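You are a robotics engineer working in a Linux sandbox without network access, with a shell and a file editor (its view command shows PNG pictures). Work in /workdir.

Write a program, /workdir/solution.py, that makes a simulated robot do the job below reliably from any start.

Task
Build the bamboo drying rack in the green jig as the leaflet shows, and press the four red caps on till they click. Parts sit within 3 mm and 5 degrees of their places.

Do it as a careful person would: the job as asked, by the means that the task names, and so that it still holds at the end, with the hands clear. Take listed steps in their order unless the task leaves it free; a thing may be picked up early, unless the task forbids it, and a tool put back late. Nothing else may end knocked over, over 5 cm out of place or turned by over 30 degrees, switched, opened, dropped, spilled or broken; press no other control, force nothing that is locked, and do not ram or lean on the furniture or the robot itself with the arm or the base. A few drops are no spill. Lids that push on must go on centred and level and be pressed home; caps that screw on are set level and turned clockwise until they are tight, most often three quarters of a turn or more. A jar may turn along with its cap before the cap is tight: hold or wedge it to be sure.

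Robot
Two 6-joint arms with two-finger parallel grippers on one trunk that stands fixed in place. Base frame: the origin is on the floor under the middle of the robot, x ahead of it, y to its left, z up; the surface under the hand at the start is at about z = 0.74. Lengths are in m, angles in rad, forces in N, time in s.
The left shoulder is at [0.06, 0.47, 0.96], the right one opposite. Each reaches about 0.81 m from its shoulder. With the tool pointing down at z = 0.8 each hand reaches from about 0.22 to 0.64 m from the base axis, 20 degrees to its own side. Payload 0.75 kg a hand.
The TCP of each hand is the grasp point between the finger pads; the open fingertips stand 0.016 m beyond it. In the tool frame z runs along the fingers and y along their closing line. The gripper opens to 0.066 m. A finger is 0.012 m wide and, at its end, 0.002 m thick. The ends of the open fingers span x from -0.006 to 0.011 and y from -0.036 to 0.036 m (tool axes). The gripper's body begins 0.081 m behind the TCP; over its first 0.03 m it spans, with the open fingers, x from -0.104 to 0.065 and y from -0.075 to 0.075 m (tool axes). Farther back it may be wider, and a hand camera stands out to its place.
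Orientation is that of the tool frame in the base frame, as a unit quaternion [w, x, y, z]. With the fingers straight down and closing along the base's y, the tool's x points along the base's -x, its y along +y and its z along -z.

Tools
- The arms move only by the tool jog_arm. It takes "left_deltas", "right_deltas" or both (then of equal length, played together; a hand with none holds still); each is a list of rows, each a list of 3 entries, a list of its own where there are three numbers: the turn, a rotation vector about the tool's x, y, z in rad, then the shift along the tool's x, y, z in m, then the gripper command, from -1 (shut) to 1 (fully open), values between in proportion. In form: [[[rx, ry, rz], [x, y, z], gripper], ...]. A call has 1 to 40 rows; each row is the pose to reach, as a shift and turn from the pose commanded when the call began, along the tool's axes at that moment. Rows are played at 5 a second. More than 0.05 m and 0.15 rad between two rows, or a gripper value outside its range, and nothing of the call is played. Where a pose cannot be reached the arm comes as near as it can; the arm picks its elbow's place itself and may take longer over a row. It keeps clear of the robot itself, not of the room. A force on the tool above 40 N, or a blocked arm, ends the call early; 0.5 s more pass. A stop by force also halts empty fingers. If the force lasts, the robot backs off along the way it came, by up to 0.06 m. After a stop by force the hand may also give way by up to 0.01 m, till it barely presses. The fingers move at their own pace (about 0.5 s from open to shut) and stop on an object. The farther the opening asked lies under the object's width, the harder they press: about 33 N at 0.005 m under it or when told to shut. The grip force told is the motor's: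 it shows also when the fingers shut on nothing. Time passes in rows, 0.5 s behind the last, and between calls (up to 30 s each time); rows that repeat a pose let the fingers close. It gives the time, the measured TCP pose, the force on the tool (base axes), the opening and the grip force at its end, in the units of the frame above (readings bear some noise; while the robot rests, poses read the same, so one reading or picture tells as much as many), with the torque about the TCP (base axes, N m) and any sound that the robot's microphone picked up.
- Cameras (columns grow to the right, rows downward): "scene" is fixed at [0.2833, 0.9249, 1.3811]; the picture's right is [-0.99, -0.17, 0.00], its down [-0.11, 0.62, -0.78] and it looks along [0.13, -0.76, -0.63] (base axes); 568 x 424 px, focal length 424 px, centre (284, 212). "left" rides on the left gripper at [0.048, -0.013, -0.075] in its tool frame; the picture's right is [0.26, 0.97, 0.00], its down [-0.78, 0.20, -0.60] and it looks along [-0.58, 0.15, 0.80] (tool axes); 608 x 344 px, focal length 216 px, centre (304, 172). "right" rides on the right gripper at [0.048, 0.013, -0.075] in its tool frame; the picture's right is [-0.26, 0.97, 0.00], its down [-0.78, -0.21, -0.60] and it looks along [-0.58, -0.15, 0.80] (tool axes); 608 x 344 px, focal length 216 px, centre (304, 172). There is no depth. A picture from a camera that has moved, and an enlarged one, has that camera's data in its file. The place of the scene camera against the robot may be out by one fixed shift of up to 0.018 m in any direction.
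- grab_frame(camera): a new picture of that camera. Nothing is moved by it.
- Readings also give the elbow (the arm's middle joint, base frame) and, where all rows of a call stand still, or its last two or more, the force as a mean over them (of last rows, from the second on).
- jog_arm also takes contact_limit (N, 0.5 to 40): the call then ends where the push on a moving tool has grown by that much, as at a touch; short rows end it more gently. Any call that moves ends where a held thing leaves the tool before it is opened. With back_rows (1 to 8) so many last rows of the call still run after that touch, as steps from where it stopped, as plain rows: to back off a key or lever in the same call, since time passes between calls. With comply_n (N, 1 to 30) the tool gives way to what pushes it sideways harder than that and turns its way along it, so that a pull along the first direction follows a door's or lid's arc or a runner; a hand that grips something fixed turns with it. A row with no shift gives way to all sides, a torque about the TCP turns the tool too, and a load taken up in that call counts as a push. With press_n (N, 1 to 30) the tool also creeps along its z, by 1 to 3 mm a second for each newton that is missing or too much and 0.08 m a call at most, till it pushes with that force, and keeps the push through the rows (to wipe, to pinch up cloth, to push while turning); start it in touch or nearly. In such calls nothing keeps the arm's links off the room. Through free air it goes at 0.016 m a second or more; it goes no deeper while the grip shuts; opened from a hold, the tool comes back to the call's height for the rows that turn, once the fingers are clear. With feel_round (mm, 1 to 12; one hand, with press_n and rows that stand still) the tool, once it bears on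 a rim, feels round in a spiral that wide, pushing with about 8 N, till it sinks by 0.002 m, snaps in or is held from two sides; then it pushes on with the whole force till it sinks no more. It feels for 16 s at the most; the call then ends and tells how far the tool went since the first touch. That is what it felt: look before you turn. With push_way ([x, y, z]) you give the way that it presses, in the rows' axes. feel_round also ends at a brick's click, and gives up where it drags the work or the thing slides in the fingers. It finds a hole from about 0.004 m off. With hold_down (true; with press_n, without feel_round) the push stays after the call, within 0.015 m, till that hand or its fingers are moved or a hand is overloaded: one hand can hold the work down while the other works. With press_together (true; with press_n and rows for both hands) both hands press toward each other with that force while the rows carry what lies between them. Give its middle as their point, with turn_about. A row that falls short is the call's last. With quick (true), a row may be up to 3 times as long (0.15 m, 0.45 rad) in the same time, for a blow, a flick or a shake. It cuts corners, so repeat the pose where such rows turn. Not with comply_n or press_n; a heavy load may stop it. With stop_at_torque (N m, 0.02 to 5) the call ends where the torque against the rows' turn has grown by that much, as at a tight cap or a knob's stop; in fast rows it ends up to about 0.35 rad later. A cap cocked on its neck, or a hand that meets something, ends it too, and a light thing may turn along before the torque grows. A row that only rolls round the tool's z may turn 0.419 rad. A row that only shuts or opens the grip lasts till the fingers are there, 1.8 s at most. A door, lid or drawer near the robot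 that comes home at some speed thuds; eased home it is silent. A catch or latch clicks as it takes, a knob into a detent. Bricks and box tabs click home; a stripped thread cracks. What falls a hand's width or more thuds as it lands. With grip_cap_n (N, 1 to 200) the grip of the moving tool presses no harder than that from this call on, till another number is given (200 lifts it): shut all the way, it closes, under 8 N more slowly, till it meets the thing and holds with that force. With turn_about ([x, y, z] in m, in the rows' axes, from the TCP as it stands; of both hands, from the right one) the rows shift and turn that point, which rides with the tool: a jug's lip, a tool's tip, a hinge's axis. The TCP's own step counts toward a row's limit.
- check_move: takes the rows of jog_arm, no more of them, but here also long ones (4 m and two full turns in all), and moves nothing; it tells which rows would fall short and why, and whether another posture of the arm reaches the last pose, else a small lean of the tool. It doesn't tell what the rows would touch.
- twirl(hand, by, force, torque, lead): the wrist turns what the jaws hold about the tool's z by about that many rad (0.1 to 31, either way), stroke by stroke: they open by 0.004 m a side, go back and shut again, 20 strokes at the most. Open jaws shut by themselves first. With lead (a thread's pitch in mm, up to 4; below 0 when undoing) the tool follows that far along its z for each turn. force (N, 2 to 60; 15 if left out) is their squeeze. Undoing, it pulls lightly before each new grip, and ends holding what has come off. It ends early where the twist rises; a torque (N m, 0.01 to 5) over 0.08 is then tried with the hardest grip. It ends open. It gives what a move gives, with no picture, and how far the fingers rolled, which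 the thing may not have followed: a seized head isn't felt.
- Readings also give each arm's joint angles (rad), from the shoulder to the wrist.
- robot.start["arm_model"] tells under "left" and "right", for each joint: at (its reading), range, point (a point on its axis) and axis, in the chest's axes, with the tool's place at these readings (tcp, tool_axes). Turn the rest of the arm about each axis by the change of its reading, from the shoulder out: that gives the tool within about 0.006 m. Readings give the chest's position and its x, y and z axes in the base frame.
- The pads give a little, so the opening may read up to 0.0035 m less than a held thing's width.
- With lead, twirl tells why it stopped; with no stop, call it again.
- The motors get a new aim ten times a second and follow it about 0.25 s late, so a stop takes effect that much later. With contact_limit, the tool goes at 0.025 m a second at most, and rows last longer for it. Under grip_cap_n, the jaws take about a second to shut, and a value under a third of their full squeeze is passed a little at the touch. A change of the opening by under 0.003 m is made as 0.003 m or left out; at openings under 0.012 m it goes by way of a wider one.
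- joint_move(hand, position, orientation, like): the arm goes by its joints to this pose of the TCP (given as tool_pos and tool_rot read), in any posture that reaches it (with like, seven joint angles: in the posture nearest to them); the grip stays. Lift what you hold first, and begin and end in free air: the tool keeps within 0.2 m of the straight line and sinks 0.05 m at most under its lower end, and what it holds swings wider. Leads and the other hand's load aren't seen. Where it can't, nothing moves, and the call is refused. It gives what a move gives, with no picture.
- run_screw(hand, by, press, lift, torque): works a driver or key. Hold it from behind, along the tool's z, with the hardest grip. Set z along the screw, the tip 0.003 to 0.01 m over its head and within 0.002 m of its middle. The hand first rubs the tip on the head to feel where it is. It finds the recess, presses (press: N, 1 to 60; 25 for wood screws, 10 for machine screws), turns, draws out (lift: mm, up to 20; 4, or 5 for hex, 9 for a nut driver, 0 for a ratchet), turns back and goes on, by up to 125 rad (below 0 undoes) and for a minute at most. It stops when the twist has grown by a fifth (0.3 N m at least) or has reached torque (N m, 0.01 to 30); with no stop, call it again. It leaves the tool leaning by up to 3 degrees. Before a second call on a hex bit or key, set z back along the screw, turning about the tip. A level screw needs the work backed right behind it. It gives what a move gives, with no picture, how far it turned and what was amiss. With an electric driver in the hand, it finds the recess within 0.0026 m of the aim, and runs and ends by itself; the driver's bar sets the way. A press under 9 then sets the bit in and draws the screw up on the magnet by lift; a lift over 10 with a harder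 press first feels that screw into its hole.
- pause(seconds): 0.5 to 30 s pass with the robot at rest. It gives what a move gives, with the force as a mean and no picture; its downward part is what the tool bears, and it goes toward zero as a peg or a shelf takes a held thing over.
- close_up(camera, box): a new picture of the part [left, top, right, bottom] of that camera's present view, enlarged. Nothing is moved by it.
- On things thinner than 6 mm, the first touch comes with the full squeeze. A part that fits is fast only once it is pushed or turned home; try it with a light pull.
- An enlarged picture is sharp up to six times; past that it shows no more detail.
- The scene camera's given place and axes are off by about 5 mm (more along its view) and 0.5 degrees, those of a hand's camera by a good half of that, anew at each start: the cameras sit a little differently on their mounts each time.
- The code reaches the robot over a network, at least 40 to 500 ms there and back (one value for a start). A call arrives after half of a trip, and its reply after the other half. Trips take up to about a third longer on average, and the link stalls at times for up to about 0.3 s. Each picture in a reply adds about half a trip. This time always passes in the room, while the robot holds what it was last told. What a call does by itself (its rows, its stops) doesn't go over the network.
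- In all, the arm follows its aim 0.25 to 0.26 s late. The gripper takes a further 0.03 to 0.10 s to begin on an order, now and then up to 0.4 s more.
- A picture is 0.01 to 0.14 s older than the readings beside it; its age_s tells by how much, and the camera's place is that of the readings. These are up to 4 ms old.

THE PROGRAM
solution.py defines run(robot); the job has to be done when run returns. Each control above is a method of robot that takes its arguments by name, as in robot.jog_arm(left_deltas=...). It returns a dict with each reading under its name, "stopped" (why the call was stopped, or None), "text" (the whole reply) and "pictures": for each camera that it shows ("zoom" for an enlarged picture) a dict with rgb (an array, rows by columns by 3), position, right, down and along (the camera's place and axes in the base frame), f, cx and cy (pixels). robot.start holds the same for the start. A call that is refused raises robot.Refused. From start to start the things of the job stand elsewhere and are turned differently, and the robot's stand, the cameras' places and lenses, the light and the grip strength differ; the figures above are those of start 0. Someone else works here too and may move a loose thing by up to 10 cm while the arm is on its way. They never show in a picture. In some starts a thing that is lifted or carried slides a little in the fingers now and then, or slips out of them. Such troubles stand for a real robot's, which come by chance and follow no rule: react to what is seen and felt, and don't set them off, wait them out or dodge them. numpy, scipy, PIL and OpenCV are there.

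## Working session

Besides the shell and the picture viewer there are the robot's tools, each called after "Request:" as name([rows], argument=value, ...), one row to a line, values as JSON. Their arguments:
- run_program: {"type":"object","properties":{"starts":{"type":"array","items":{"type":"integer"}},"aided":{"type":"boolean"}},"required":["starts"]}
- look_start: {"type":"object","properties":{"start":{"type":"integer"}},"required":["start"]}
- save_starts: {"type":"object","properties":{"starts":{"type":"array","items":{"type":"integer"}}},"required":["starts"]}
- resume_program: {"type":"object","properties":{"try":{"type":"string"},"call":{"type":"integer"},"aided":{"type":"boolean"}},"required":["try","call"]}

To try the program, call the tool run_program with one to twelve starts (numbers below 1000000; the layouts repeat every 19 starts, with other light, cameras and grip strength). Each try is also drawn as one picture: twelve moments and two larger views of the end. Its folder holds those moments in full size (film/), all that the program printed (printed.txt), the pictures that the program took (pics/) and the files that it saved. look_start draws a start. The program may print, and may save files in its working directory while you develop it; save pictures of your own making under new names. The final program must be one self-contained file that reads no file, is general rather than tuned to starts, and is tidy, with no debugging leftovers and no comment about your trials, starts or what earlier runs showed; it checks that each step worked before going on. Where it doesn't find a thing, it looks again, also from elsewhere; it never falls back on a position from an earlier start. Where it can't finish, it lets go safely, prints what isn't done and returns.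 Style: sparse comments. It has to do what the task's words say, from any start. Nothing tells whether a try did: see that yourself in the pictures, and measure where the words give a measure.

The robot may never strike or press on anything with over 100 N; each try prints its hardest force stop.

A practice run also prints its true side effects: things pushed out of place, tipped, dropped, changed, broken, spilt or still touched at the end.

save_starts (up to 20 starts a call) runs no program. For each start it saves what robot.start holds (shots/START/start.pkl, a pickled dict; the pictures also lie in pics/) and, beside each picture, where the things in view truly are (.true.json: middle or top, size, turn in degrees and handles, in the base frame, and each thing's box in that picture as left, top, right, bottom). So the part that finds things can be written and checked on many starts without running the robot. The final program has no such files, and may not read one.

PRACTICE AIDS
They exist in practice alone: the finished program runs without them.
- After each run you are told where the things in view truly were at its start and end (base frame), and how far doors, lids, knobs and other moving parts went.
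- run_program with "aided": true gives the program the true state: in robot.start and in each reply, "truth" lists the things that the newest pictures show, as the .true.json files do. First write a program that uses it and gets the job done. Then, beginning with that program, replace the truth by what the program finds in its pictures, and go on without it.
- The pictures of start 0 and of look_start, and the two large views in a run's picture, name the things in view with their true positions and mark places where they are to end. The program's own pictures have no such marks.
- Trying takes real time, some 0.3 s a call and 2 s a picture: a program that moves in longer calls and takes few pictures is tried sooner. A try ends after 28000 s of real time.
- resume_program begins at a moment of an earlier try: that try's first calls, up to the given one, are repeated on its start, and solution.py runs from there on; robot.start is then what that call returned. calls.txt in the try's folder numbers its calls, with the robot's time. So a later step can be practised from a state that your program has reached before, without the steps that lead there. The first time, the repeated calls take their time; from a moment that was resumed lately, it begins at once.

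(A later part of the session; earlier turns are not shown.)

Request:
run_program(starts=[6000,6001,6002,6003,6004,6005,6006,6007,6008,6009,6010,6011])

```text
start 6000: the program ran to its end; ended at 2234 s after 1425 calls; force stops 0; side effects: none; picture: runs/072_start6000/film.png
truly, at the start (base frame, m): dowelled foot middle [0.603, 0.366, 0.767], turned 162.0 degrees; notched rail middle [0.441, 0.52, 0.748], turned 6.0 degrees; green cover strip middle [0.436, 0.641, 0.756], turned -3.0 degrees; dowelled foot middle [0.607, 0.035, 0.767], turned -5.0 degrees; notched rail middle [0.458, 0.588, 0.748], turned 1.0 degrees; green cover strip middle [0.44, 0.727, 0.75], turned 0.0 degrees; bamboo slat middle [0.398, 0.113, 0.756], turned -5.0 degrees; bamboo slat middle [0.415, 0.051, 0.756], turned 0.0 degrees; bamboo slat middle [0.413, 0.003, 0.756], turned 2.0 degrees; bamboo slat middle [0.408, -0.065, 0.756], turned 2.0 degrees; bamboo slat middle [0.379, -0.125, 0.756], turned -6.0 degrees; dowel cap middle [0.557, 0.132, 0.749], turned 35.0 degrees; dowel cap middle [0.513, -0.167, 0.749], turned 14.0 degrees; dowel cap middle [0.707, 0.145, 0.749], turned 84.0 degrees; dowel cap middle [0.546, 0.054, 0.749], turned -53.0 degrees; red cracker pack middle [0.36, -0.225, 0.75], turned -2.0 degrees
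truly, at the end (base frame, m): dowelled foot middle [0.411, 0.192, 0.779], turned 90.0 degrees; notched rail middle [0.485, 0.314, 0.778], turned -90.0 degrees; green cover strip middle [0.485, 0.314, 0.79], turned -90.0 degrees; dowelled foot middle [0.409, 0.437, 0.779], turned -90.0 degrees; notched rail middle [0.335, 0.314, 0.778], turned -90.0 degrees; green cover strip middle [0.334, 0.314, 0.79], turned -90.0 degrees; bamboo slat middle [0.411, 0.398, 0.782], turned 0.0 degrees; bamboo slat middle [0.411, 0.356, 0.782], turned 0.0 degrees; bamboo slat middle [0.411, 0.314, 0.782], turned 0.0 degrees; bamboo slat middle [0.412, 0.273, 0.782], turned 0.0 degrees; bamboo slat middle [0.412, 0.23, 0.782], turned 0.0 degrees; dowel cap middle [0.484, 0.437, 0.803], turned 72.0 degrees; dowel cap middle [0.336, 0.192, 0.803], turned 10.0 degrees; dowel cap middle [0.486, 0.192, 0.803], turned 116.0 degrees; dowel cap middle [0.334, 0.437, 0.803], turned 42.0 degrees; red cracker pack middle [0.36, -0.225, 0.75], turned -2.0 degrees
truly, parts that move: noodle cracker box right front ear turns from 90 (shut) to 0 (open) degrees: -0 at the start, -0 to -0 on the way, -0 at the end
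Trouble: a rail did not go in.
Trouble: a rail did not go in.
The rack is built.

start 6001: the program ran to its end; ended at 1862 s after 1267 calls; force stops 0; side effects: none; picture: runs/072_start6001/film.png
truly, at the start (base frame, m): dowelled foot middle [0.565, 0.323, 0.767], turned -168.0 degrees; notched rail middle [0.364, 0.387, 0.748], turned 0.0 degrees; green cover strip middle [0.388, 0.486, 0.756], turned 0.0 degrees; dowelled foot middle [0.542, -0.034, 0.767], turned 2.0 degrees; notched rail middle [0.34, 0.439, 0.748], turned 3.0 degrees; green cover strip middle [0.474, 0.548, 0.756], turned 2.0 degrees; bamboo slat middle [0.374, -0.036, 0.756], turned -6.0 degrees; bamboo slat middle [0.357, -0.087, 0.756], turned 0.0 degrees; bamboo slat middle [0.371, -0.145, 0.756], turned 1.0 degrees; bamboo slat middle [0.346, -0.19, 0.756], turned -2.0 degrees; bamboo slat middle [0.352, -0.275, 0.756], turned -11.0 degrees; dowel cap middle [0.62, -0.026, 0.749], turned 119.0 degrees; dowel cap middle [0.616, -0.156, 0.749], turned -24.0 degrees; dowel cap middle [0.503, -0.185, 0.749], turned 160.0 degrees; dowel cap middle [0.554, -0.21, 0.749], turned -102.0 degrees; red cracker pack middle [0.31, -0.375, 0.75], turned -2.0 degrees
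truly, at the end (base frame, m): dowelled foot middle [0.359, 0.042, 0.779], turned -90.0 degrees; notched rail middle [0.285, 0.164, 0.778], turned -90.0 degrees; green cover strip middle [0.283, 0.164, 0.79], turned -90.0 degrees; dowelled foot middle [0.359, 0.287, 0.779], turned 90.0 degrees; notched rail middle [0.434, 0.164, 0.778], turned -90.0 degrees; green cover strip middle [0.434, 0.164, 0.79], turned -90.0 degrees; bamboo slat middle [0.361, 0.248, 0.782], turned 0.0 degrees; bamboo slat middle [0.359, 0.206, 0.782], turned 0.0 degrees; bamboo slat middle [0.36, 0.164, 0.782], turned 0.0 degrees; bamboo slat middle [0.361, 0.122, 0.782], turned 0.0 degrees; bamboo slat middle [0.36, 0.08, 0.782], turned 0.0 degrees; dowel cap middle [0.434, 0.286, 0.803], turned -123.0 degrees; dowel cap middle [0.284, 0.042, 0.803], turned 5.0 degrees; dowel cap middle [0.284, 0.287, 0.803], turned -154.0 degrees; dowel cap middle [0.434, 0.042, 0.803], turned -69.0 degrees; red cracker pack middle [0.31, -0.375, 0.75], turned -2.0 degrees
Trouble: the left arm stopped.
Trouble: a rail is not where it was expected.
The rack is built.

start 6002: the program ran to its end; ended at 1807 s after 1242 calls; force stops 0; side effects: none; picture: runs/072_start6002/film.png
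truly, at the start (base frame, m): dowelled foot middle [0.618, 0.421, 0.767], turned -4.0 degrees; notched rail middle [0.439, 0.5, 0.748], turned -2.0 degrees; green cover strip middle [0.436, 0.643, 0.756], turned 1.0 degrees; dowelled foot middle [0.626, 0.146, 0.767], turned 1.0 degrees; notched rail middle [0.461, 0.576, 0.748], turned -6.0 degrees; green cover strip middle [0.468, 0.703, 0.756], turned 0.0 degrees; bamboo slat middle [0.405, 0.116, 0.756], turned 8.0 degrees; bamboo slat middle [0.414, 0.053, 0.756], turned -6.0 degrees; bamboo slat middle [0.463, -0.003, 0.756], turned 2.0 degrees; bamboo slat middle [0.397, -0.062, 0.756], turned -4.0 degrees; bamboo slat middle [0.384, -0.12, 0.756], turned -1.0 degrees; dowel cap middle [0.535, -0.161, 0.749], turned 58.0 degrees; dowel cap middle [0.596, -0.185, 0.749], turned 82.0 degrees; dowel cap middle [0.596, -0.032, 0.749], turned -26.0 degrees; dowel cap middle [0.554, 0.166, 0.749], turned 157.0 degrees; red cracker pack middle [0.36, -0.225, 0.75], turned -2.0 degrees
truly, at the end (base frame, m): dowelled foot middle [0.41, 0.193, 0.779], turned 90.0 degrees; notched rail middle [0.485, 0.315, 0.778], turned -90.0 degrees; green cover strip middle [0.485, 0.315, 0.79], turned 90.0 degrees; dowelled foot middle [0.409, 0.436, 0.779], turned -90.0 degrees; notched rail middle [0.335, 0.315, 0.778], turned -90.0 degrees; green cover strip middle [0.335, 0.314, 0.79], turned -90.0 degrees; bamboo slat middle [0.41, 0.398, 0.782], turned 0.0 degrees; bamboo slat middle [0.41, 0.356, 0.782], turned 0.0 degrees; bamboo slat middle [0.41, 0.315, 0.782], turned 0.0 degrees; bamboo slat middle [0.41, 0.273, 0.782], turned 0.0 degrees; bamboo slat middle [0.409, 0.231, 0.782], turned 0.0 degrees; dowel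 cap middle [0.485, 0.193, 0.803], turned 117.0 degrees; dowel cap middle [0.335, 0.193, 0.803], turned 175.0 degrees; dowel cap middle [0.334, 0.436, 0.803], turned 90.0 degrees; dowel cap middle [0.484, 0.436, 0.803], turned -177.0 degrees; red cracker pack middle [0.36, -0.225, 0.75], turned -2.0 degrees
truly, parts that move: noodle cracker box right front ear turns from 90 (shut) to 0 (open) degrees: -0 at the start, -0 to -0 on the way, -0 at the end
Trouble: a cover did not go in.
The rack is built.

start 6003: the program ran to its end; ended at 2226 s after 1253 calls; force stops 0; side effects: none; picture: runs/072_start6003/film.png
truly, at the start (base frame, m): dowelled foot middle [0.679, 0.225, 0.767], turned -9.0 degrees; notched rail middle [0.456, 0.362, 0.748], turned -5.0 degrees; green cover strip middle [0.483, 0.47, 0.756], turned -4.0 degrees; dowelled foot middle [0.609, -0.056, 0.767], turned -4.0 degrees; notched rail middle [0.48, 0.417, 0.748], turned -1.0 degrees; green cover strip middle [0.511, 0.584, 0.744], turned -6.0 degrees; bamboo slat middle [0.439, -0.039, 0.756], turned -6.0 degrees; bamboo slat middle [0.441, -0.092, 0.756], turned 2.0 degrees; bamboo slat middle [0.449, -0.15, 0.756], turned 2.0 degrees; bamboo slat middle [0.479, -0.203, 0.756], turned 0.0 degrees; bamboo slat middle [0.469, -0.267, 0.756], turned 1.0 degrees; dowel cap middle [0.653, 0.089, 0.749], turned 77.0 degrees; dowel cap middle [0.63, -0.321, 0.749], turned -67.0 degrees; dowel cap middle [0.639, -0.372, 0.749], turned -104.0 degrees; dowel cap middle [0.716, -0.19, 0.749], turned -35.0 degrees; red cracker pack middle [0.41, -0.375, 0.75], turned -2.0 degrees
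truly, at the end (base frame, m): dowelled foot middle [0.459, 0.287, 0.779], turned 90.0 degrees; notched rail middle [0.385, 0.165, 0.778], turned -90.0 degrees; green cover strip middle [0.535, 0.165, 0.79], turned -90.0 degrees; dowelled foot middle [0.461, 0.043, 0.779], turned 90.0 degrees; notched rail middle [0.534, 0.165, 0.778], turned -90.0 degrees; green cover strip middle [0.386, 0.165, 0.79], turned -90.0 degrees; bamboo slat middle [0.459, 0.249, 0.782], turned 0.0 degrees; bamboo slat middle [0.46, 0.207, 0.782], turned 0.0 degrees; bamboo slat middle [0.458, 0.165, 0.782], turned 0.0 degrees; bamboo slat middle [0.459, 0.123, 0.782], turned 0.0 degrees; bamboo slat middle [0.46, 0.082, 0.782], turned 0.0 degrees; dowel cap middle [0.386, 0.043, 0.803], turned -9.0 degrees; dowel cap middle [0.536, 0.043, 0.803], turned -21.0 degrees; dowel cap middle [0.384, 0.287, 0.803], turned 53.0 degrees; red cracker pack middle [0.41, -0.375, 0.75], turned -2.0 degrees; yellow cracker pack middle [0.41, -0.465, 0.75], turned 2.0 degrees
truly, parts that move: noodle cracker box inner wall turns from 90 (shut) to 0 (open) degrees: -0 at the start, -0 to -0 on the way, -0 at the end
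The rack is built.

start 6004: the program ran to its end; ended at 1700 s after 1142 calls; force stops 0; side effects: none; picture: runs/072_start6004/film.png
truly, at the start (base frame, m): dowelled foot middle [0.515, 0.218, 0.767], turned 1.0 degrees; notched rail middle [0.383, 0.369, 0.748], turned -5.0 degrees; green cover strip middle [0.389, 0.441, 0.744], turned 4.0 degrees; dowelled foot middle [0.513, -0.012, 0.767], turned 2.0 degrees; notched rail middle [0.581, 0.332, 0.748], turned -97.0 degrees; green cover strip middle [0.388, 0.553, 0.756], turned -5.0 degrees; bamboo slat middle [0.373, -0.027, 0.756], turned 3.0 degrees; bamboo slat middle [0.378, -0.089, 0.756], turned -2.0 degrees; bamboo slat middle [0.359, -0.16, 0.756], turned 3.0 degrees; bamboo slat middle [0.367, -0.209, 0.756], turned 1.0 degrees; bamboo slat middle [0.355, -0.275, 0.756], turned -5.0 degrees; dowel cap middle [0.587, 0.136, 0.749], turned 10.0 degrees; dowel cap middle [0.504, -0.227, 0.749], turned -56.0 degrees; dowel cap middle [0.589, -0.096, 0.749], turned -69.0 degrees; dowel cap middle [0.606, -0.239, 0.749], turned -107.0 degrees; red cracker pack middle [0.31, -0.375, 0.75], turned -2.0 degrees
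truly, at the end (base frame, m): dowelled foot middle [0.359, 0.042, 0.779], turned 90.0 degrees; notched rail middle [0.435, 0.164, 0.778], turned -90.0 degrees; green cover strip middle [0.434, 0.164, 0.79], turned -90.0 degrees; dowelled foot middle [0.359, 0.287, 0.779], turned -90.0 degrees; notched rail middle [0.284, 0.164, 0.778], turned -90.0 degrees; green cover strip middle [0.284, 0.164, 0.79], turned -90.0 degrees; bamboo slat middle [0.36, 0.249, 0.782], turned 0.0 degrees; bamboo slat middle [0.359, 0.206, 0.782], turned 0.0 degrees; bamboo slat middle [0.359, 0.165, 0.782], turned 0.0 degrees; bamboo slat middle [0.36, 0.123, 0.782], turned 0.0 degrees; bamboo slat middle [0.359, 0.081, 0.782], turned 0.0 degrees; dowel cap middle [0.434, 0.287, 0.803], turned -14.0 degrees; dowel cap middle [0.284, 0.042, 0.803], turned -32.0 degrees; dowel cap middle [0.284, 0.287, 0.803], turned -36.0 degrees; dowel cap middle [0.434, 0.042, 0.803], turned -95.0 degrees; red cracker pack middle [0.31, -0.375, 0.75], turned -2.0 degrees
Trouble: a rail has been moved.
The rack is built.

start 6005: the program ran to its end; ended at 1896 s after 1273 calls; force stops 0; side effects: none; picture: runs/072_start6005/film.png
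truly, at the start (base frame, m): dowelled foot middle [0.644, 0.194, 0.767], turned -27.0 degrees; notched rail middle [0.428, 0.322, 0.748], turned -1.0 degrees; green cover strip middle [0.435, 0.437, 0.756], turned 0.0 degrees; dowelled foot middle [0.591, -0.06, 0.767], turned -33.0 degrees; notched rail middle [0.499, 0.378, 0.748], turned 3.0 degrees; green cover strip middle [0.538, 0.509, 0.755], turned -8.0 degrees; bamboo slat middle [0.392, -0.093, 0.756], turned 4.0 degrees; bamboo slat middle [0.405, -0.143, 0.756], turned 1.0 degrees; bamboo slat middle [0.366, -0.195, 0.756], turned -2.0 degrees; bamboo slat middle [0.401, -0.25, 0.756], turned 7.0 degrees; bamboo slat middle [0.404, -0.308, 0.756], turned -1.0 degrees; dowel cap middle [0.527, -0.182, 0.749], turned 7.0 degrees; dowel cap middle [0.583, -0.253, 0.749], turned -42.0 degrees; dowel cap middle [0.549, -0.296, 0.749], turned -141.0 degrees; dowel cap middle [0.643, -0.18, 0.749], turned -42.0 degrees; red cracker pack middle [0.36, -0.425, 0.75], turned -2.0 degrees
truly, at the end (base frame, m): dowelled foot middle [0.409, 0.237, 0.779], turned -90.0 degrees; notched rail middle [0.334, 0.114, 0.778], turned -90.0 degrees; green cover strip middle [0.484, 0.114, 0.79], turned -90.0 degrees; dowelled foot middle [0.409, -0.008, 0.779], turned -90.0 degrees; notched rail middle [0.485, 0.114, 0.778], turned -90.0 degrees; green cover strip middle [0.334, 0.114, 0.79], turned -90.0 degrees; bamboo slat middle [0.411, 0.198, 0.782], turned 0.0 degrees; bamboo slat middle [0.409, 0.156, 0.782], turned 0.0 degrees; bamboo slat middle [0.41, 0.114, 0.782], turned 0.0 degrees; bamboo slat middle [0.409, 0.072, 0.782], turned 0.0 degrees; bamboo slat middle [0.411, 0.03, 0.782], turned 0.0 degrees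; dowel cap middle [0.484, 0.237, 0.803], turned 71.0 degrees; dowel cap middle [0.334, -0.008, 0.803], turned 11.0 degrees; dowel cap middle [0.484, -0.008, 0.803], turned -143.0 degrees; dowel cap middle [0.334, 0.237, 0.803], turned -33.0 degrees; red cracker pack middle [0.36, -0.425, 0.75], turned -2.0 degrees
The rack is built.

start 6006: the program ran to its end; ended at 1342 s after 983 calls; force stops 0; side effects: none; picture: runs/072_start6006/film.png
truly, at the start (base frame, m): dowelled foot middle [0.599, 0.233, 0.767], turned 171.0 degrees; notched rail middle [0.468, 0.417, 0.748], turned -5.0 degrees; green cover strip middle [0.435, 0.537, 0.756], turned 0.0 degrees; dowelled foot middle [0.682, -0.181, 0.767], turned 3.0 degrees; notched rail middle [0.409, 0.479, 0.748], turned -4.0 degrees; green cover strip middle [0.436, 0.579, 0.756], turned -1.0 degrees; bamboo slat middle [0.422, 0.023, 0.756], turned -4.0 degrees; bamboo slat middle [0.416, -0.039, 0.756], turned 1.0 degrees; bamboo slat middle [0.385, -0.092, 0.756], turned 2.0 degrees; bamboo slat middle [0.424, -0.154, 0.756], turned 6.0 degrees; bamboo slat middle [0.424, -0.212, 0.756], turned -4.0 degrees; dowel cap middle [0.62, 0.076, 0.749], turned -52.0 degrees; dowel cap middle [0.452, -0.287, 0.749], turned 157.0 degrees; dowel cap middle [0.559, -0.191, 0.749], turned -11.0 degrees; dowel cap middle [0.574, 0.101, 0.749], turned 41.0 degrees; red cracker pack middle [0.36, -0.325, 0.75], turned -2.0 degrees
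truly, at the end (base frame, m): dowelled foot middle [0.41, 0.093, 0.779], turned -90.0 degrees; notched rail middle [0.485, 0.215, 0.778], turned -90.0 degrees; green cover strip middle [0.485, 0.215, 0.79], turned -90.0 degrees; dowelled foot middle [0.409, 0.337, 0.779], turned 90.0 degrees; notched rail middle [0.335, 0.215, 0.778], turned -90.0 degrees; green cover strip middle [0.335, 0.215, 0.79], turned -90.0 degrees; bamboo slat middle [0.409, 0.299, 0.782], turned 0.0 degrees; bamboo slat middle [0.41, 0.257, 0.782], turned 0.0 degrees; bamboo slat middle [0.41, 0.214, 0.782], turned 0.0 degrees; bamboo slat middle [0.409, 0.173, 0.782], turned 0.0 degrees; bamboo slat middle [0.409, 0.131, 0.782], turned 0.0 degrees; dowel cap middle [0.334, 0.337, 0.803], turned 11.0 degrees; dowel cap middle [0.335, 0.092, 0.803], turned 146.0 degrees; dowel cap middle [0.485, 0.093, 0.803], turned 68.0 degrees; dowel cap middle [0.484, 0.337, 0.803], turned 66.0 degrees; red cracker pack middle [0.36, -0.325, 0.75], turned -2.0 degrees
The rack is built.

start 6007: the program ran to its end; ended at 2130 s after 1372 calls; force stops 0; side effects: none; picture: runs/072_start6007/film.png
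truly, at the start (base frame, m): dowelled foot middle [0.596, 0.17, 0.767], turned 180.0 degrees; notched rail middle [0.474, 0.316, 0.748], turned -7.0 degrees; green cover strip middle [0.436, 0.432, 0.756], turned 4.0 degrees; dowelled foot middle [0.61, -0.051, 0.767], turned 34.0 degrees; notched rail middle [0.405, 0.377, 0.748], turned 1.0 degrees; green cover strip middle [0.404, 0.532, 0.744], turned 0.0 degrees; bamboo slat middle [0.397, -0.097, 0.756], turned 2.0 degrees; bamboo slat middle [0.405, -0.146, 0.756], turned 0.0 degrees; bamboo slat middle [0.429, -0.201, 0.756], turned -5.0 degrees; bamboo slat middle [0.392, -0.266, 0.756], turned -1.0 degrees; bamboo slat middle [0.405, -0.308, 0.756], turned 0.0 degrees; dowel cap middle [0.533, -0.328, 0.749], turned -180.0 degrees; dowel cap middle [0.327, -0.367, 0.749], turned -70.0 degrees; dowel cap middle [0.571, -0.195, 0.749], turned 135.0 degrees; dowel cap middle [0.427, -0.351, 0.749], turned 98.0 degrees; red cracker pack middle [0.36, -0.425, 0.75], turned -2.0 degrees
truly, at the end (base frame, m): dowelled foot middle [0.409, -0.008, 0.779], turned -90.0 degrees; notched rail middle [0.484, 0.115, 0.778], turned -90.0 degrees; green cover strip middle [0.484, 0.115, 0.79], turned 90.0 degrees; dowelled foot middle [0.409, 0.237, 0.779], turned 90.0 degrees; notched rail middle [0.334, 0.115, 0.778], turned -90.0 degrees; green cover strip middle [0.334, 0.115, 0.79], turned -90.0 degrees; bamboo slat middle [0.409, 0.198, 0.782], turned 0.0 degrees; bamboo slat middle [0.408, 0.157, 0.782], turned 0.0 degrees; bamboo slat middle [0.41, 0.114, 0.782], turned 0.0 degrees; bamboo slat middle [0.41, 0.073, 0.782], turned -180.0 degrees; bamboo slat middle [0.41, 0.031, 0.782], turned 0.0 degrees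; dowel cap middle [0.484, -0.008, 0.803], turned -169.0 degrees; dowel cap middle [0.334, -0.008, 0.803], turned -96.0 degrees; dowel cap middle [0.484, 0.237, 0.803], turned 174.0 degrees; dowel cap middle [0.334, 0.237, 0.803], turned 147.0 degrees; red cracker pack middle [0.36, -0.425, 0.75], turned -2.0 degrees
Trouble: a cover did not go in.
The rack is built.

start 6008: the program ran to its end; ended at 1807 s after 1005 calls; force stops 0; side effects: none; picture: runs/072_start6008/film.png
truly, at the start (base frame, m): dowelled foot middle [0.622, 0.372, 0.767], turned -3.0 degrees; notched rail middle [0.477, 0.518, 0.748], turned 7.0 degrees; green cover strip middle [0.469, 0.644, 0.756], turned 0.0 degrees; dowelled foot middle [0.602, 0.133, 0.767], turned 6.0 degrees; notched rail middle [0.447, 0.585, 0.748], turned -1.0 degrees; green cover strip middle [0.435, 0.693, 0.756], turned 0.0 degrees; bamboo slat middle [0.397, 0.101, 0.756], turned -1.0 degrees; bamboo slat middle [0.38, 0.058, 0.756], turned 0.0 degrees; bamboo slat middle [0.421, 0.005, 0.756], turned -5.0 degrees; bamboo slat middle [0.387, -0.063, 0.756], turned -2.0 degrees; bamboo slat middle [0.397, -0.124, 0.756], turned 2.0 degrees; dowel cap middle [0.533, 0.082, 0.749], turned -139.0 degrees; dowel cap middle [0.583, -0.139, 0.749], turned -25.0 degrees; dowel cap middle [0.561, 0.296, 0.749], turned -66.0 degrees; dowel cap middle [0.602, -0.016, 0.749], turned 176.0 degrees; red cracker pack middle [0.36, -0.225, 0.75], turned -2.0 degrees
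truly, at the end (base frame, m): dowelled foot middle [0.41, 0.193, 0.779], turned 90.0 degrees; notched rail middle [0.485, 0.315, 0.778], turned -90.0 degrees; green cover strip middle [0.485, 0.315, 0.79], turned -90.0 degrees; dowelled foot middle [0.409, 0.437, 0.779], turned -90.0 degrees; notched rail middle [0.335, 0.315, 0.778], turned -90.0 degrees; green cover strip middle [0.334, 0.315, 0.79], turned -90.0 degrees; bamboo slat middle [0.41, 0.399, 0.782], turned 0.0 degrees; bamboo slat middle [0.41, 0.357, 0.782], turned 0.0 degrees; bamboo slat middle [0.41, 0.316, 0.782], turned 0.0 degrees; bamboo slat middle [0.411, 0.274, 0.782], turned 0.0 degrees; bamboo slat middle [0.41, 0.232, 0.782], turned 0.0 degrees; dowel cap middle [0.334, 0.437, 0.803], turned -72.0 degrees; dowel cap middle [0.335, 0.194, 0.803], turned 42.0 degrees; dowel cap middle [0.484, 0.437, 0.803], turned -26.0 degrees; dowel cap middle [0.485, 0.193, 0.803], turned -110.0 degrees; red cracker pack middle [0.36, -0.225, 0.75], turned -2.0 degrees
truly, parts that move: noodle cracker box right front ear turns from 90 (shut) to 0 (open) degrees: -0 at the start, -0 to -0 on the way, -0 at the end
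Trouble: a rail has been moved.
The rack is built.

start 6009: the program ran to its end; ended at 2156 s after 1400 calls; force stops 0; side effects: none; picture: runs/072_start6009/film.png
truly, at the start (base frame, m): dowelled foot middle [0.589, 0.156, 0.767], turned -17.0 degrees; notched rail middle [0.444, 0.327, 0.748], turned 0.0 degrees; green cover strip middle [0.43, 0.439, 0.756], turned 2.0 degrees; dowelled foot middle [0.578, -0.11, 0.767], turned -10.0 degrees; notched rail middle [0.447, 0.371, 0.748], turned 0.0 degrees; green cover strip middle [0.402, 0.495, 0.756], turned 4.0 degrees; bamboo slat middle [0.423, -0.1, 0.756], turned 1.0 degrees; bamboo slat middle [0.403, -0.153, 0.756], turned 1.0 degrees; bamboo slat middle [0.404, -0.212, 0.756], turned 0.0 degrees; bamboo slat middle [0.414, -0.269, 0.756], turned 0.0 degrees; bamboo slat middle [0.435, -0.338, 0.753], turned 15.0 degrees; dowel cap middle [0.645, -0.111, 0.749], turned 174.0 degrees; dowel cap middle [0.392, -0.05, 0.749], turned 160.0 degrees; dowel cap middle [0.659, 0.112, 0.749], turned 101.0 degrees; dowel cap middle [0.62, -0.29, 0.749], turned -46.0 degrees; red cracker pack middle [0.36, -0.425, 0.75], turned -2.0 degrees
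truly, at the end (base frame, m): dowelled foot middle [0.409, 0.237, 0.779], turned 90.0 degrees; notched rail middle [0.336, 0.115, 0.778], turned -90.0 degrees; green cover strip middle [0.336, 0.115, 0.79], turned -90.0 degrees; dowelled foot middle [0.411, -0.006, 0.779], turned -90.0 degrees; notched rail middle [0.485, 0.116, 0.778], turned -90.0 degrees; green cover strip middle [0.486, 0.116, 0.79], turned -90.0 degrees; bamboo slat middle [0.41, 0.199, 0.782], turned 0.0 degrees; bamboo slat middle [0.41, 0.157, 0.782], turned 0.0 degrees; bamboo slat middle [0.41, 0.116, 0.782], turned 0.0 degrees; bamboo slat middle [0.41, 0.074, 0.782], turned -180.0 degrees; bamboo slat middle [0.409, 0.032, 0.782], turned -180.0 degrees; dowel cap middle [0.336, -0.006, 0.803], turned 173.0 degrees; dowel cap middle [0.484, 0.237, 0.803], turned -142.0 degrees; dowel cap middle [0.334, 0.238, 0.803], turned 149.0 degrees; dowel cap middle [0.486, -0.006, 0.803], turned -9.0 degrees; red cracker pack middle [0.36, -0.425, 0.75], turned -2.0 degrees
Trouble: the left arm stopped.
Trouble: a slat did not go in.
Trouble: a slat did not go in.
The rack is built.

start 6010: the program ran to its end; ended at 1573 s after 1110 calls; force stops 0; side effects: none; picture: runs/072_start6010/film.png
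truly, at the start (base frame, m): dowelled foot middle [0.51, 0.135, 0.767], turned 10.0 degrees; notched rail middle [0.394, 0.365, 0.748], turned 0.0 degrees; green cover strip middle [0.415, 0.469, 0.756], turned 1.0 degrees; dowelled foot middle [0.601, 0.265, 0.767], turned 165.0 degrees; notched rail middle [0.383, 0.417, 0.748], turned 1.0 degrees; green cover strip middle [0.419, 0.538, 0.756], turned 11.0 degrees; bamboo slat middle [0.399, -0.028, 0.754], turned -3.0 degrees; bamboo slat middle [0.36, -0.077, 0.756], turned -2.0 degrees; bamboo slat middle [0.469, -0.154, 0.752], turned 3.0 degrees; bamboo slat middle [0.359, -0.216, 0.756], turned -1.0 degrees; bamboo slat middle [0.438, -0.287, 0.752], turned -4.0 degrees; dowel cap middle [0.619, -0.077, 0.749], turned 89.0 degrees; dowel cap middle [0.492, -0.225, 0.749], turned -139.0 degrees; dowel cap middle [0.61, 0.075, 0.749], turned -43.0 degrees; dowel cap middle [0.627, -0.026, 0.749], turned 143.0 degrees; red cracker pack middle [0.31, -0.375, 0.75], turned -2.0 degrees
truly, at the end (base frame, m): dowelled foot middle [0.36, 0.042, 0.779], turned 90.0 degrees; notched rail middle [0.286, 0.164, 0.778], turned -90.0 degrees; green cover strip middle [0.286, 0.164, 0.79], turned -90.0 degrees; dowelled foot middle [0.361, 0.286, 0.779], turned -90.0 degrees; notched rail middle [0.435, 0.164, 0.778], turned -90.0 degrees; green cover strip middle [0.436, 0.164, 0.79], turned -90.0 degrees; bamboo slat middle [0.36, 0.249, 0.782], turned 0.0 degrees; bamboo slat middle [0.36, 0.207, 0.782], turned 0.0 degrees; bamboo slat middle [0.359, 0.165, 0.782], turned 0.0 degrees; bamboo slat middle [0.36, 0.122, 0.782], turned 0.0 degrees; bamboo slat middle [0.359, 0.08, 0.782], turned 0.0 degrees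; dowel cap middle [0.285, 0.042, 0.803], turned 109.0 degrees; dowel cap middle [0.435, 0.042, 0.803], turned -136.0 degrees; dowel cap middle [0.436, 0.286, 0.803], turned -86.0 degrees; dowel cap middle [0.286, 0.286, 0.803], turned -161.0 degrees; red cracker pack middle [0.31, -0.375, 0.75], turned -2.0 degrees
Trouble: a cap has been moved.
The rack is built.

start 6011: the program ran to its end; ended at 1660 s after 1162 calls; force stops 0; side effects: none; picture: runs/072_start6011/film.png
truly, at the start (base frame, m): dowelled foot middle [0.614, 0.13, 0.767], turned 167.0 degrees; notched rail middle [0.442, 0.322, 0.748], turned -1.0 degrees; green cover strip middle [0.435, 0.437, 0.756], turned 0.0 degrees; dowelled foot middle [0.713, -0.276, 0.767], turned -4.0 degrees; notched rail middle [0.42, 0.385, 0.748], turned 5.0 degrees; green cover strip middle [0.466, 0.535, 0.744], turned 0.0 degrees; bamboo slat middle [0.392, -0.091, 0.756], turned 6.0 degrees; bamboo slat middle [0.404, -0.148, 0.756], turned -1.0 degrees; bamboo slat middle [0.405, -0.2, 0.756], turned 0.0 degrees; bamboo slat middle [0.364, -0.247, 0.754], turned 1.0 degrees; bamboo slat middle [0.446, -0.301, 0.754], turned 0.0 degrees; dowel cap middle [0.639, -0.241, 0.749], turned -11.0 degrees; dowel cap middle [0.534, -0.162, 0.749], turned -163.0 degrees; dowel cap middle [0.539, -0.37, 0.749], turned 46.0 degrees; dowel cap middle [0.671, -0.097, 0.749], turned 159.0 degrees; red cracker pack middle [0.36, -0.425, 0.75], turned -2.0 degrees
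truly, at the end (base frame, m): dowelled foot middle [0.409, -0.008, 0.779], turned -90.0 degrees; notched rail middle [0.335, 0.115, 0.778], turned -90.0 degrees; green cover strip middle [0.485, 0.114, 0.79], turned -90.0 degrees; dowelled foot middle [0.409, 0.237, 0.779], turned 90.0 degrees; notched rail middle [0.485, 0.114, 0.778], turned -90.0 degrees; green cover strip middle [0.335, 0.115, 0.79], turned -90.0 degrees; bamboo slat middle [0.41, 0.199, 0.782], turned 0.0 degrees; bamboo slat middle [0.41, 0.157, 0.782], turned 0.0 degrees; bamboo slat middle [0.41, 0.115, 0.782], turned 0.0 degrees; bamboo slat middle [0.409, 0.073, 0.782], turned 0.0 degrees; bamboo slat middle [0.41, 0.031, 0.782], turned 180.0 degrees; dowel cap middle [0.334, -0.008, 0.803], turned 32.0 degrees; dowel cap middle [0.334, 0.237, 0.803], turned -149.0 degrees; dowel cap middle [0.484, -0.008, 0.803], turned 101.0 degrees; dowel cap middle [0.484, 0.237, 0.803], turned -87.0 degrees; red cracker pack middle [0.36, -0.425, 0.75], turned -2.0 degrees
The rack is built.
```

```bash
cd /workdir; ls runs/072_start6003; ls runs/072_start6003/pics | grep png | sort -n | tail -8; cat runs/072_start6003/printed.txt; grep -c snap runs/072_start60*/calls.txt
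```

```text
calls.txt
film
film.png
pics
printed.txt
solution.py
1304_zoom.png
1306_zoom.png
1308_zoom.png
1310_zoom.png
1312_zoom.png
1314_zoom.png
1316_zoom.png
1318_zoom.png
The rack is built.
runs/072_start6000/calls.txt:0
runs/072_start6001/calls.txt:0
runs/072_start6002/calls.txt:0
runs/072_start6003/calls.txt:0
runs/072_start6004/calls.txt:0
runs/072_start6005/calls.txt:0
runs/072_start6006/calls.txt:0
runs/072_start6007/calls.txt:0
runs/072_start6008/calls.txt:0
runs/072_start6009/calls.txt:0
runs/072_start6010/calls.txt:0
runs/072_start6011/calls.txt:0
```

View /workdir/runs/072_start6003/film.png

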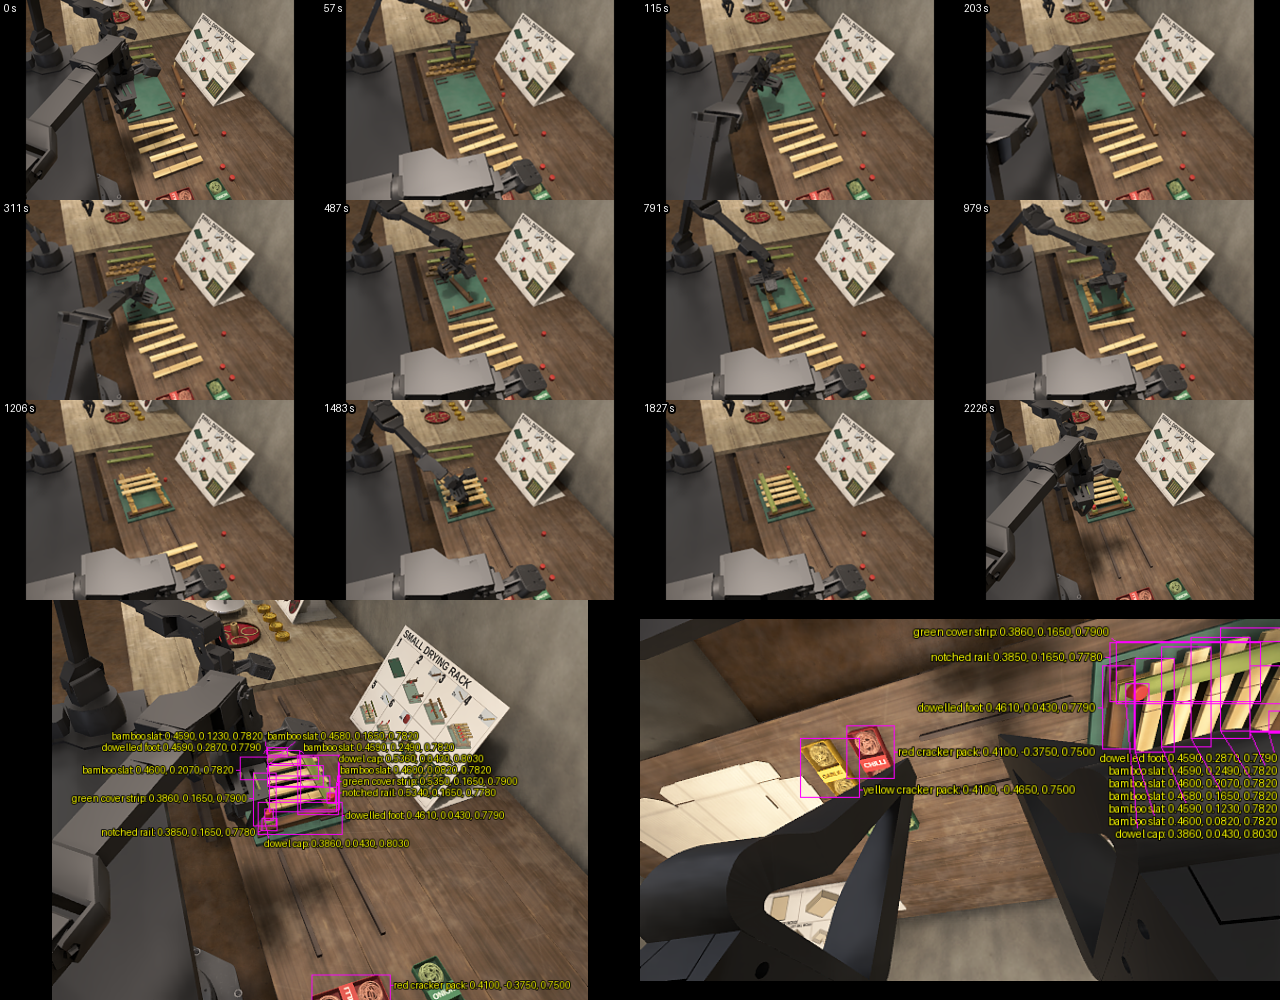

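```bash
cd /workdir && cat dev/mont.py | head -20; python dev/mont.py 4 0.55 $(ls runs/072_start6003/pics | grep png | sort -n | tail -12 | sed 's#^#runs/072_start6003/pics/#'); tail -50 runs/072_start6003/calls.txt | cut -c1-160
```

```text
import sys
from PIL import Image, ImageDraw
def mont(fs,out,cols=3,scale=1.0):
    ims=[Image.open(f).convert('RGB') for f in fs]
    W=int(max(i.size[0] for i in ims)*scale);H=int(max(i.size[1] for i in ims)*scale)
    rows=(len(ims)+cols-1)//cols
    o=Image.new('RGB',(W*min(cols,len(ims)),H*rows))
    for j,(im,f) in enumerate(zip(ims,fs)):
        if scale!=1: im=im.resize((int(im.size[0]*scale),int(im.size[1]*scale)),Image.LANCZOS)
        ImageDraw.Draw(im).text((3,3),f.split('/')[-1][:-4],fill=(0,255,255))
        o.paste(im,((j%cols)*W,(j//cols)*H))
    o.save(out)
if __name__=='__main__':
    mont(sys.argv[3:],'/workdir/pics/a.png',int(sys.argv[1]),float(sys.argv[2]))
1204 2087.3 s jog_arm
1205 2088.4 s jog_arm
1206 2089.5 s jog_arm
1207 2090.7 s jog_arm
1208 2091.8 s jog_arm
1209 2093.1 s jog_arm
1210 2095.8 s jog_arm
1211 2096.2 s grab_frame
1212 2096.8 s close_up
1213 2098.6 s jog_arm
1214 2099.7 s jog_arm
1215 2100.8 s jog_arm
1216 2101.9 s jog_arm
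1217 2103.0 s jog_arm
1218 2104.6 s jog_arm
1219 2105.0 s grab_frame
1220 2105.6 s close_up
1221 2109.5 s jog_arm
1222 2111.0 s jog_arm
1223 2112.7 s jog_arm
1224 2114.2 s jog_arm
1225 2115.8 s jog_arm
1226 2121.7 s jog_arm
1227 2126.3 s jog_arm
1228 2126.7 s close_up
1229 2134.8 s jog_arm
1230 2135.2 s close_up
1231 2137.6 s jog_arm
1232 2137.9 s close_up
1233 2146.1 s jog_arm
1234 2146.5 s close_up
1235 2152.1 s jog_arm
1236 2152.5 s close_up
1237 2160.9 s jog_arm
1238 2161.3 s close_up
1239 2171.2 s jog_arm
1240 2171.5 s close_up
1241 2179.9 s jog_arm
1242 2180.3 s close_up
1243 2190.3 s jog_arm
1244 2190.7 s close_up
1245 2198.8 s jog_arm
1246 2199.2 s close_up
1247 2201.6 s jog_arm
1248 2202.0 s close_up
1249 2210.1 s jog_arm
1250 2210.6 s close_up
1251 2218.3 s jog_arm
1252 2222.2 s jog_arm
1253 2225.8 s jog_arm
```

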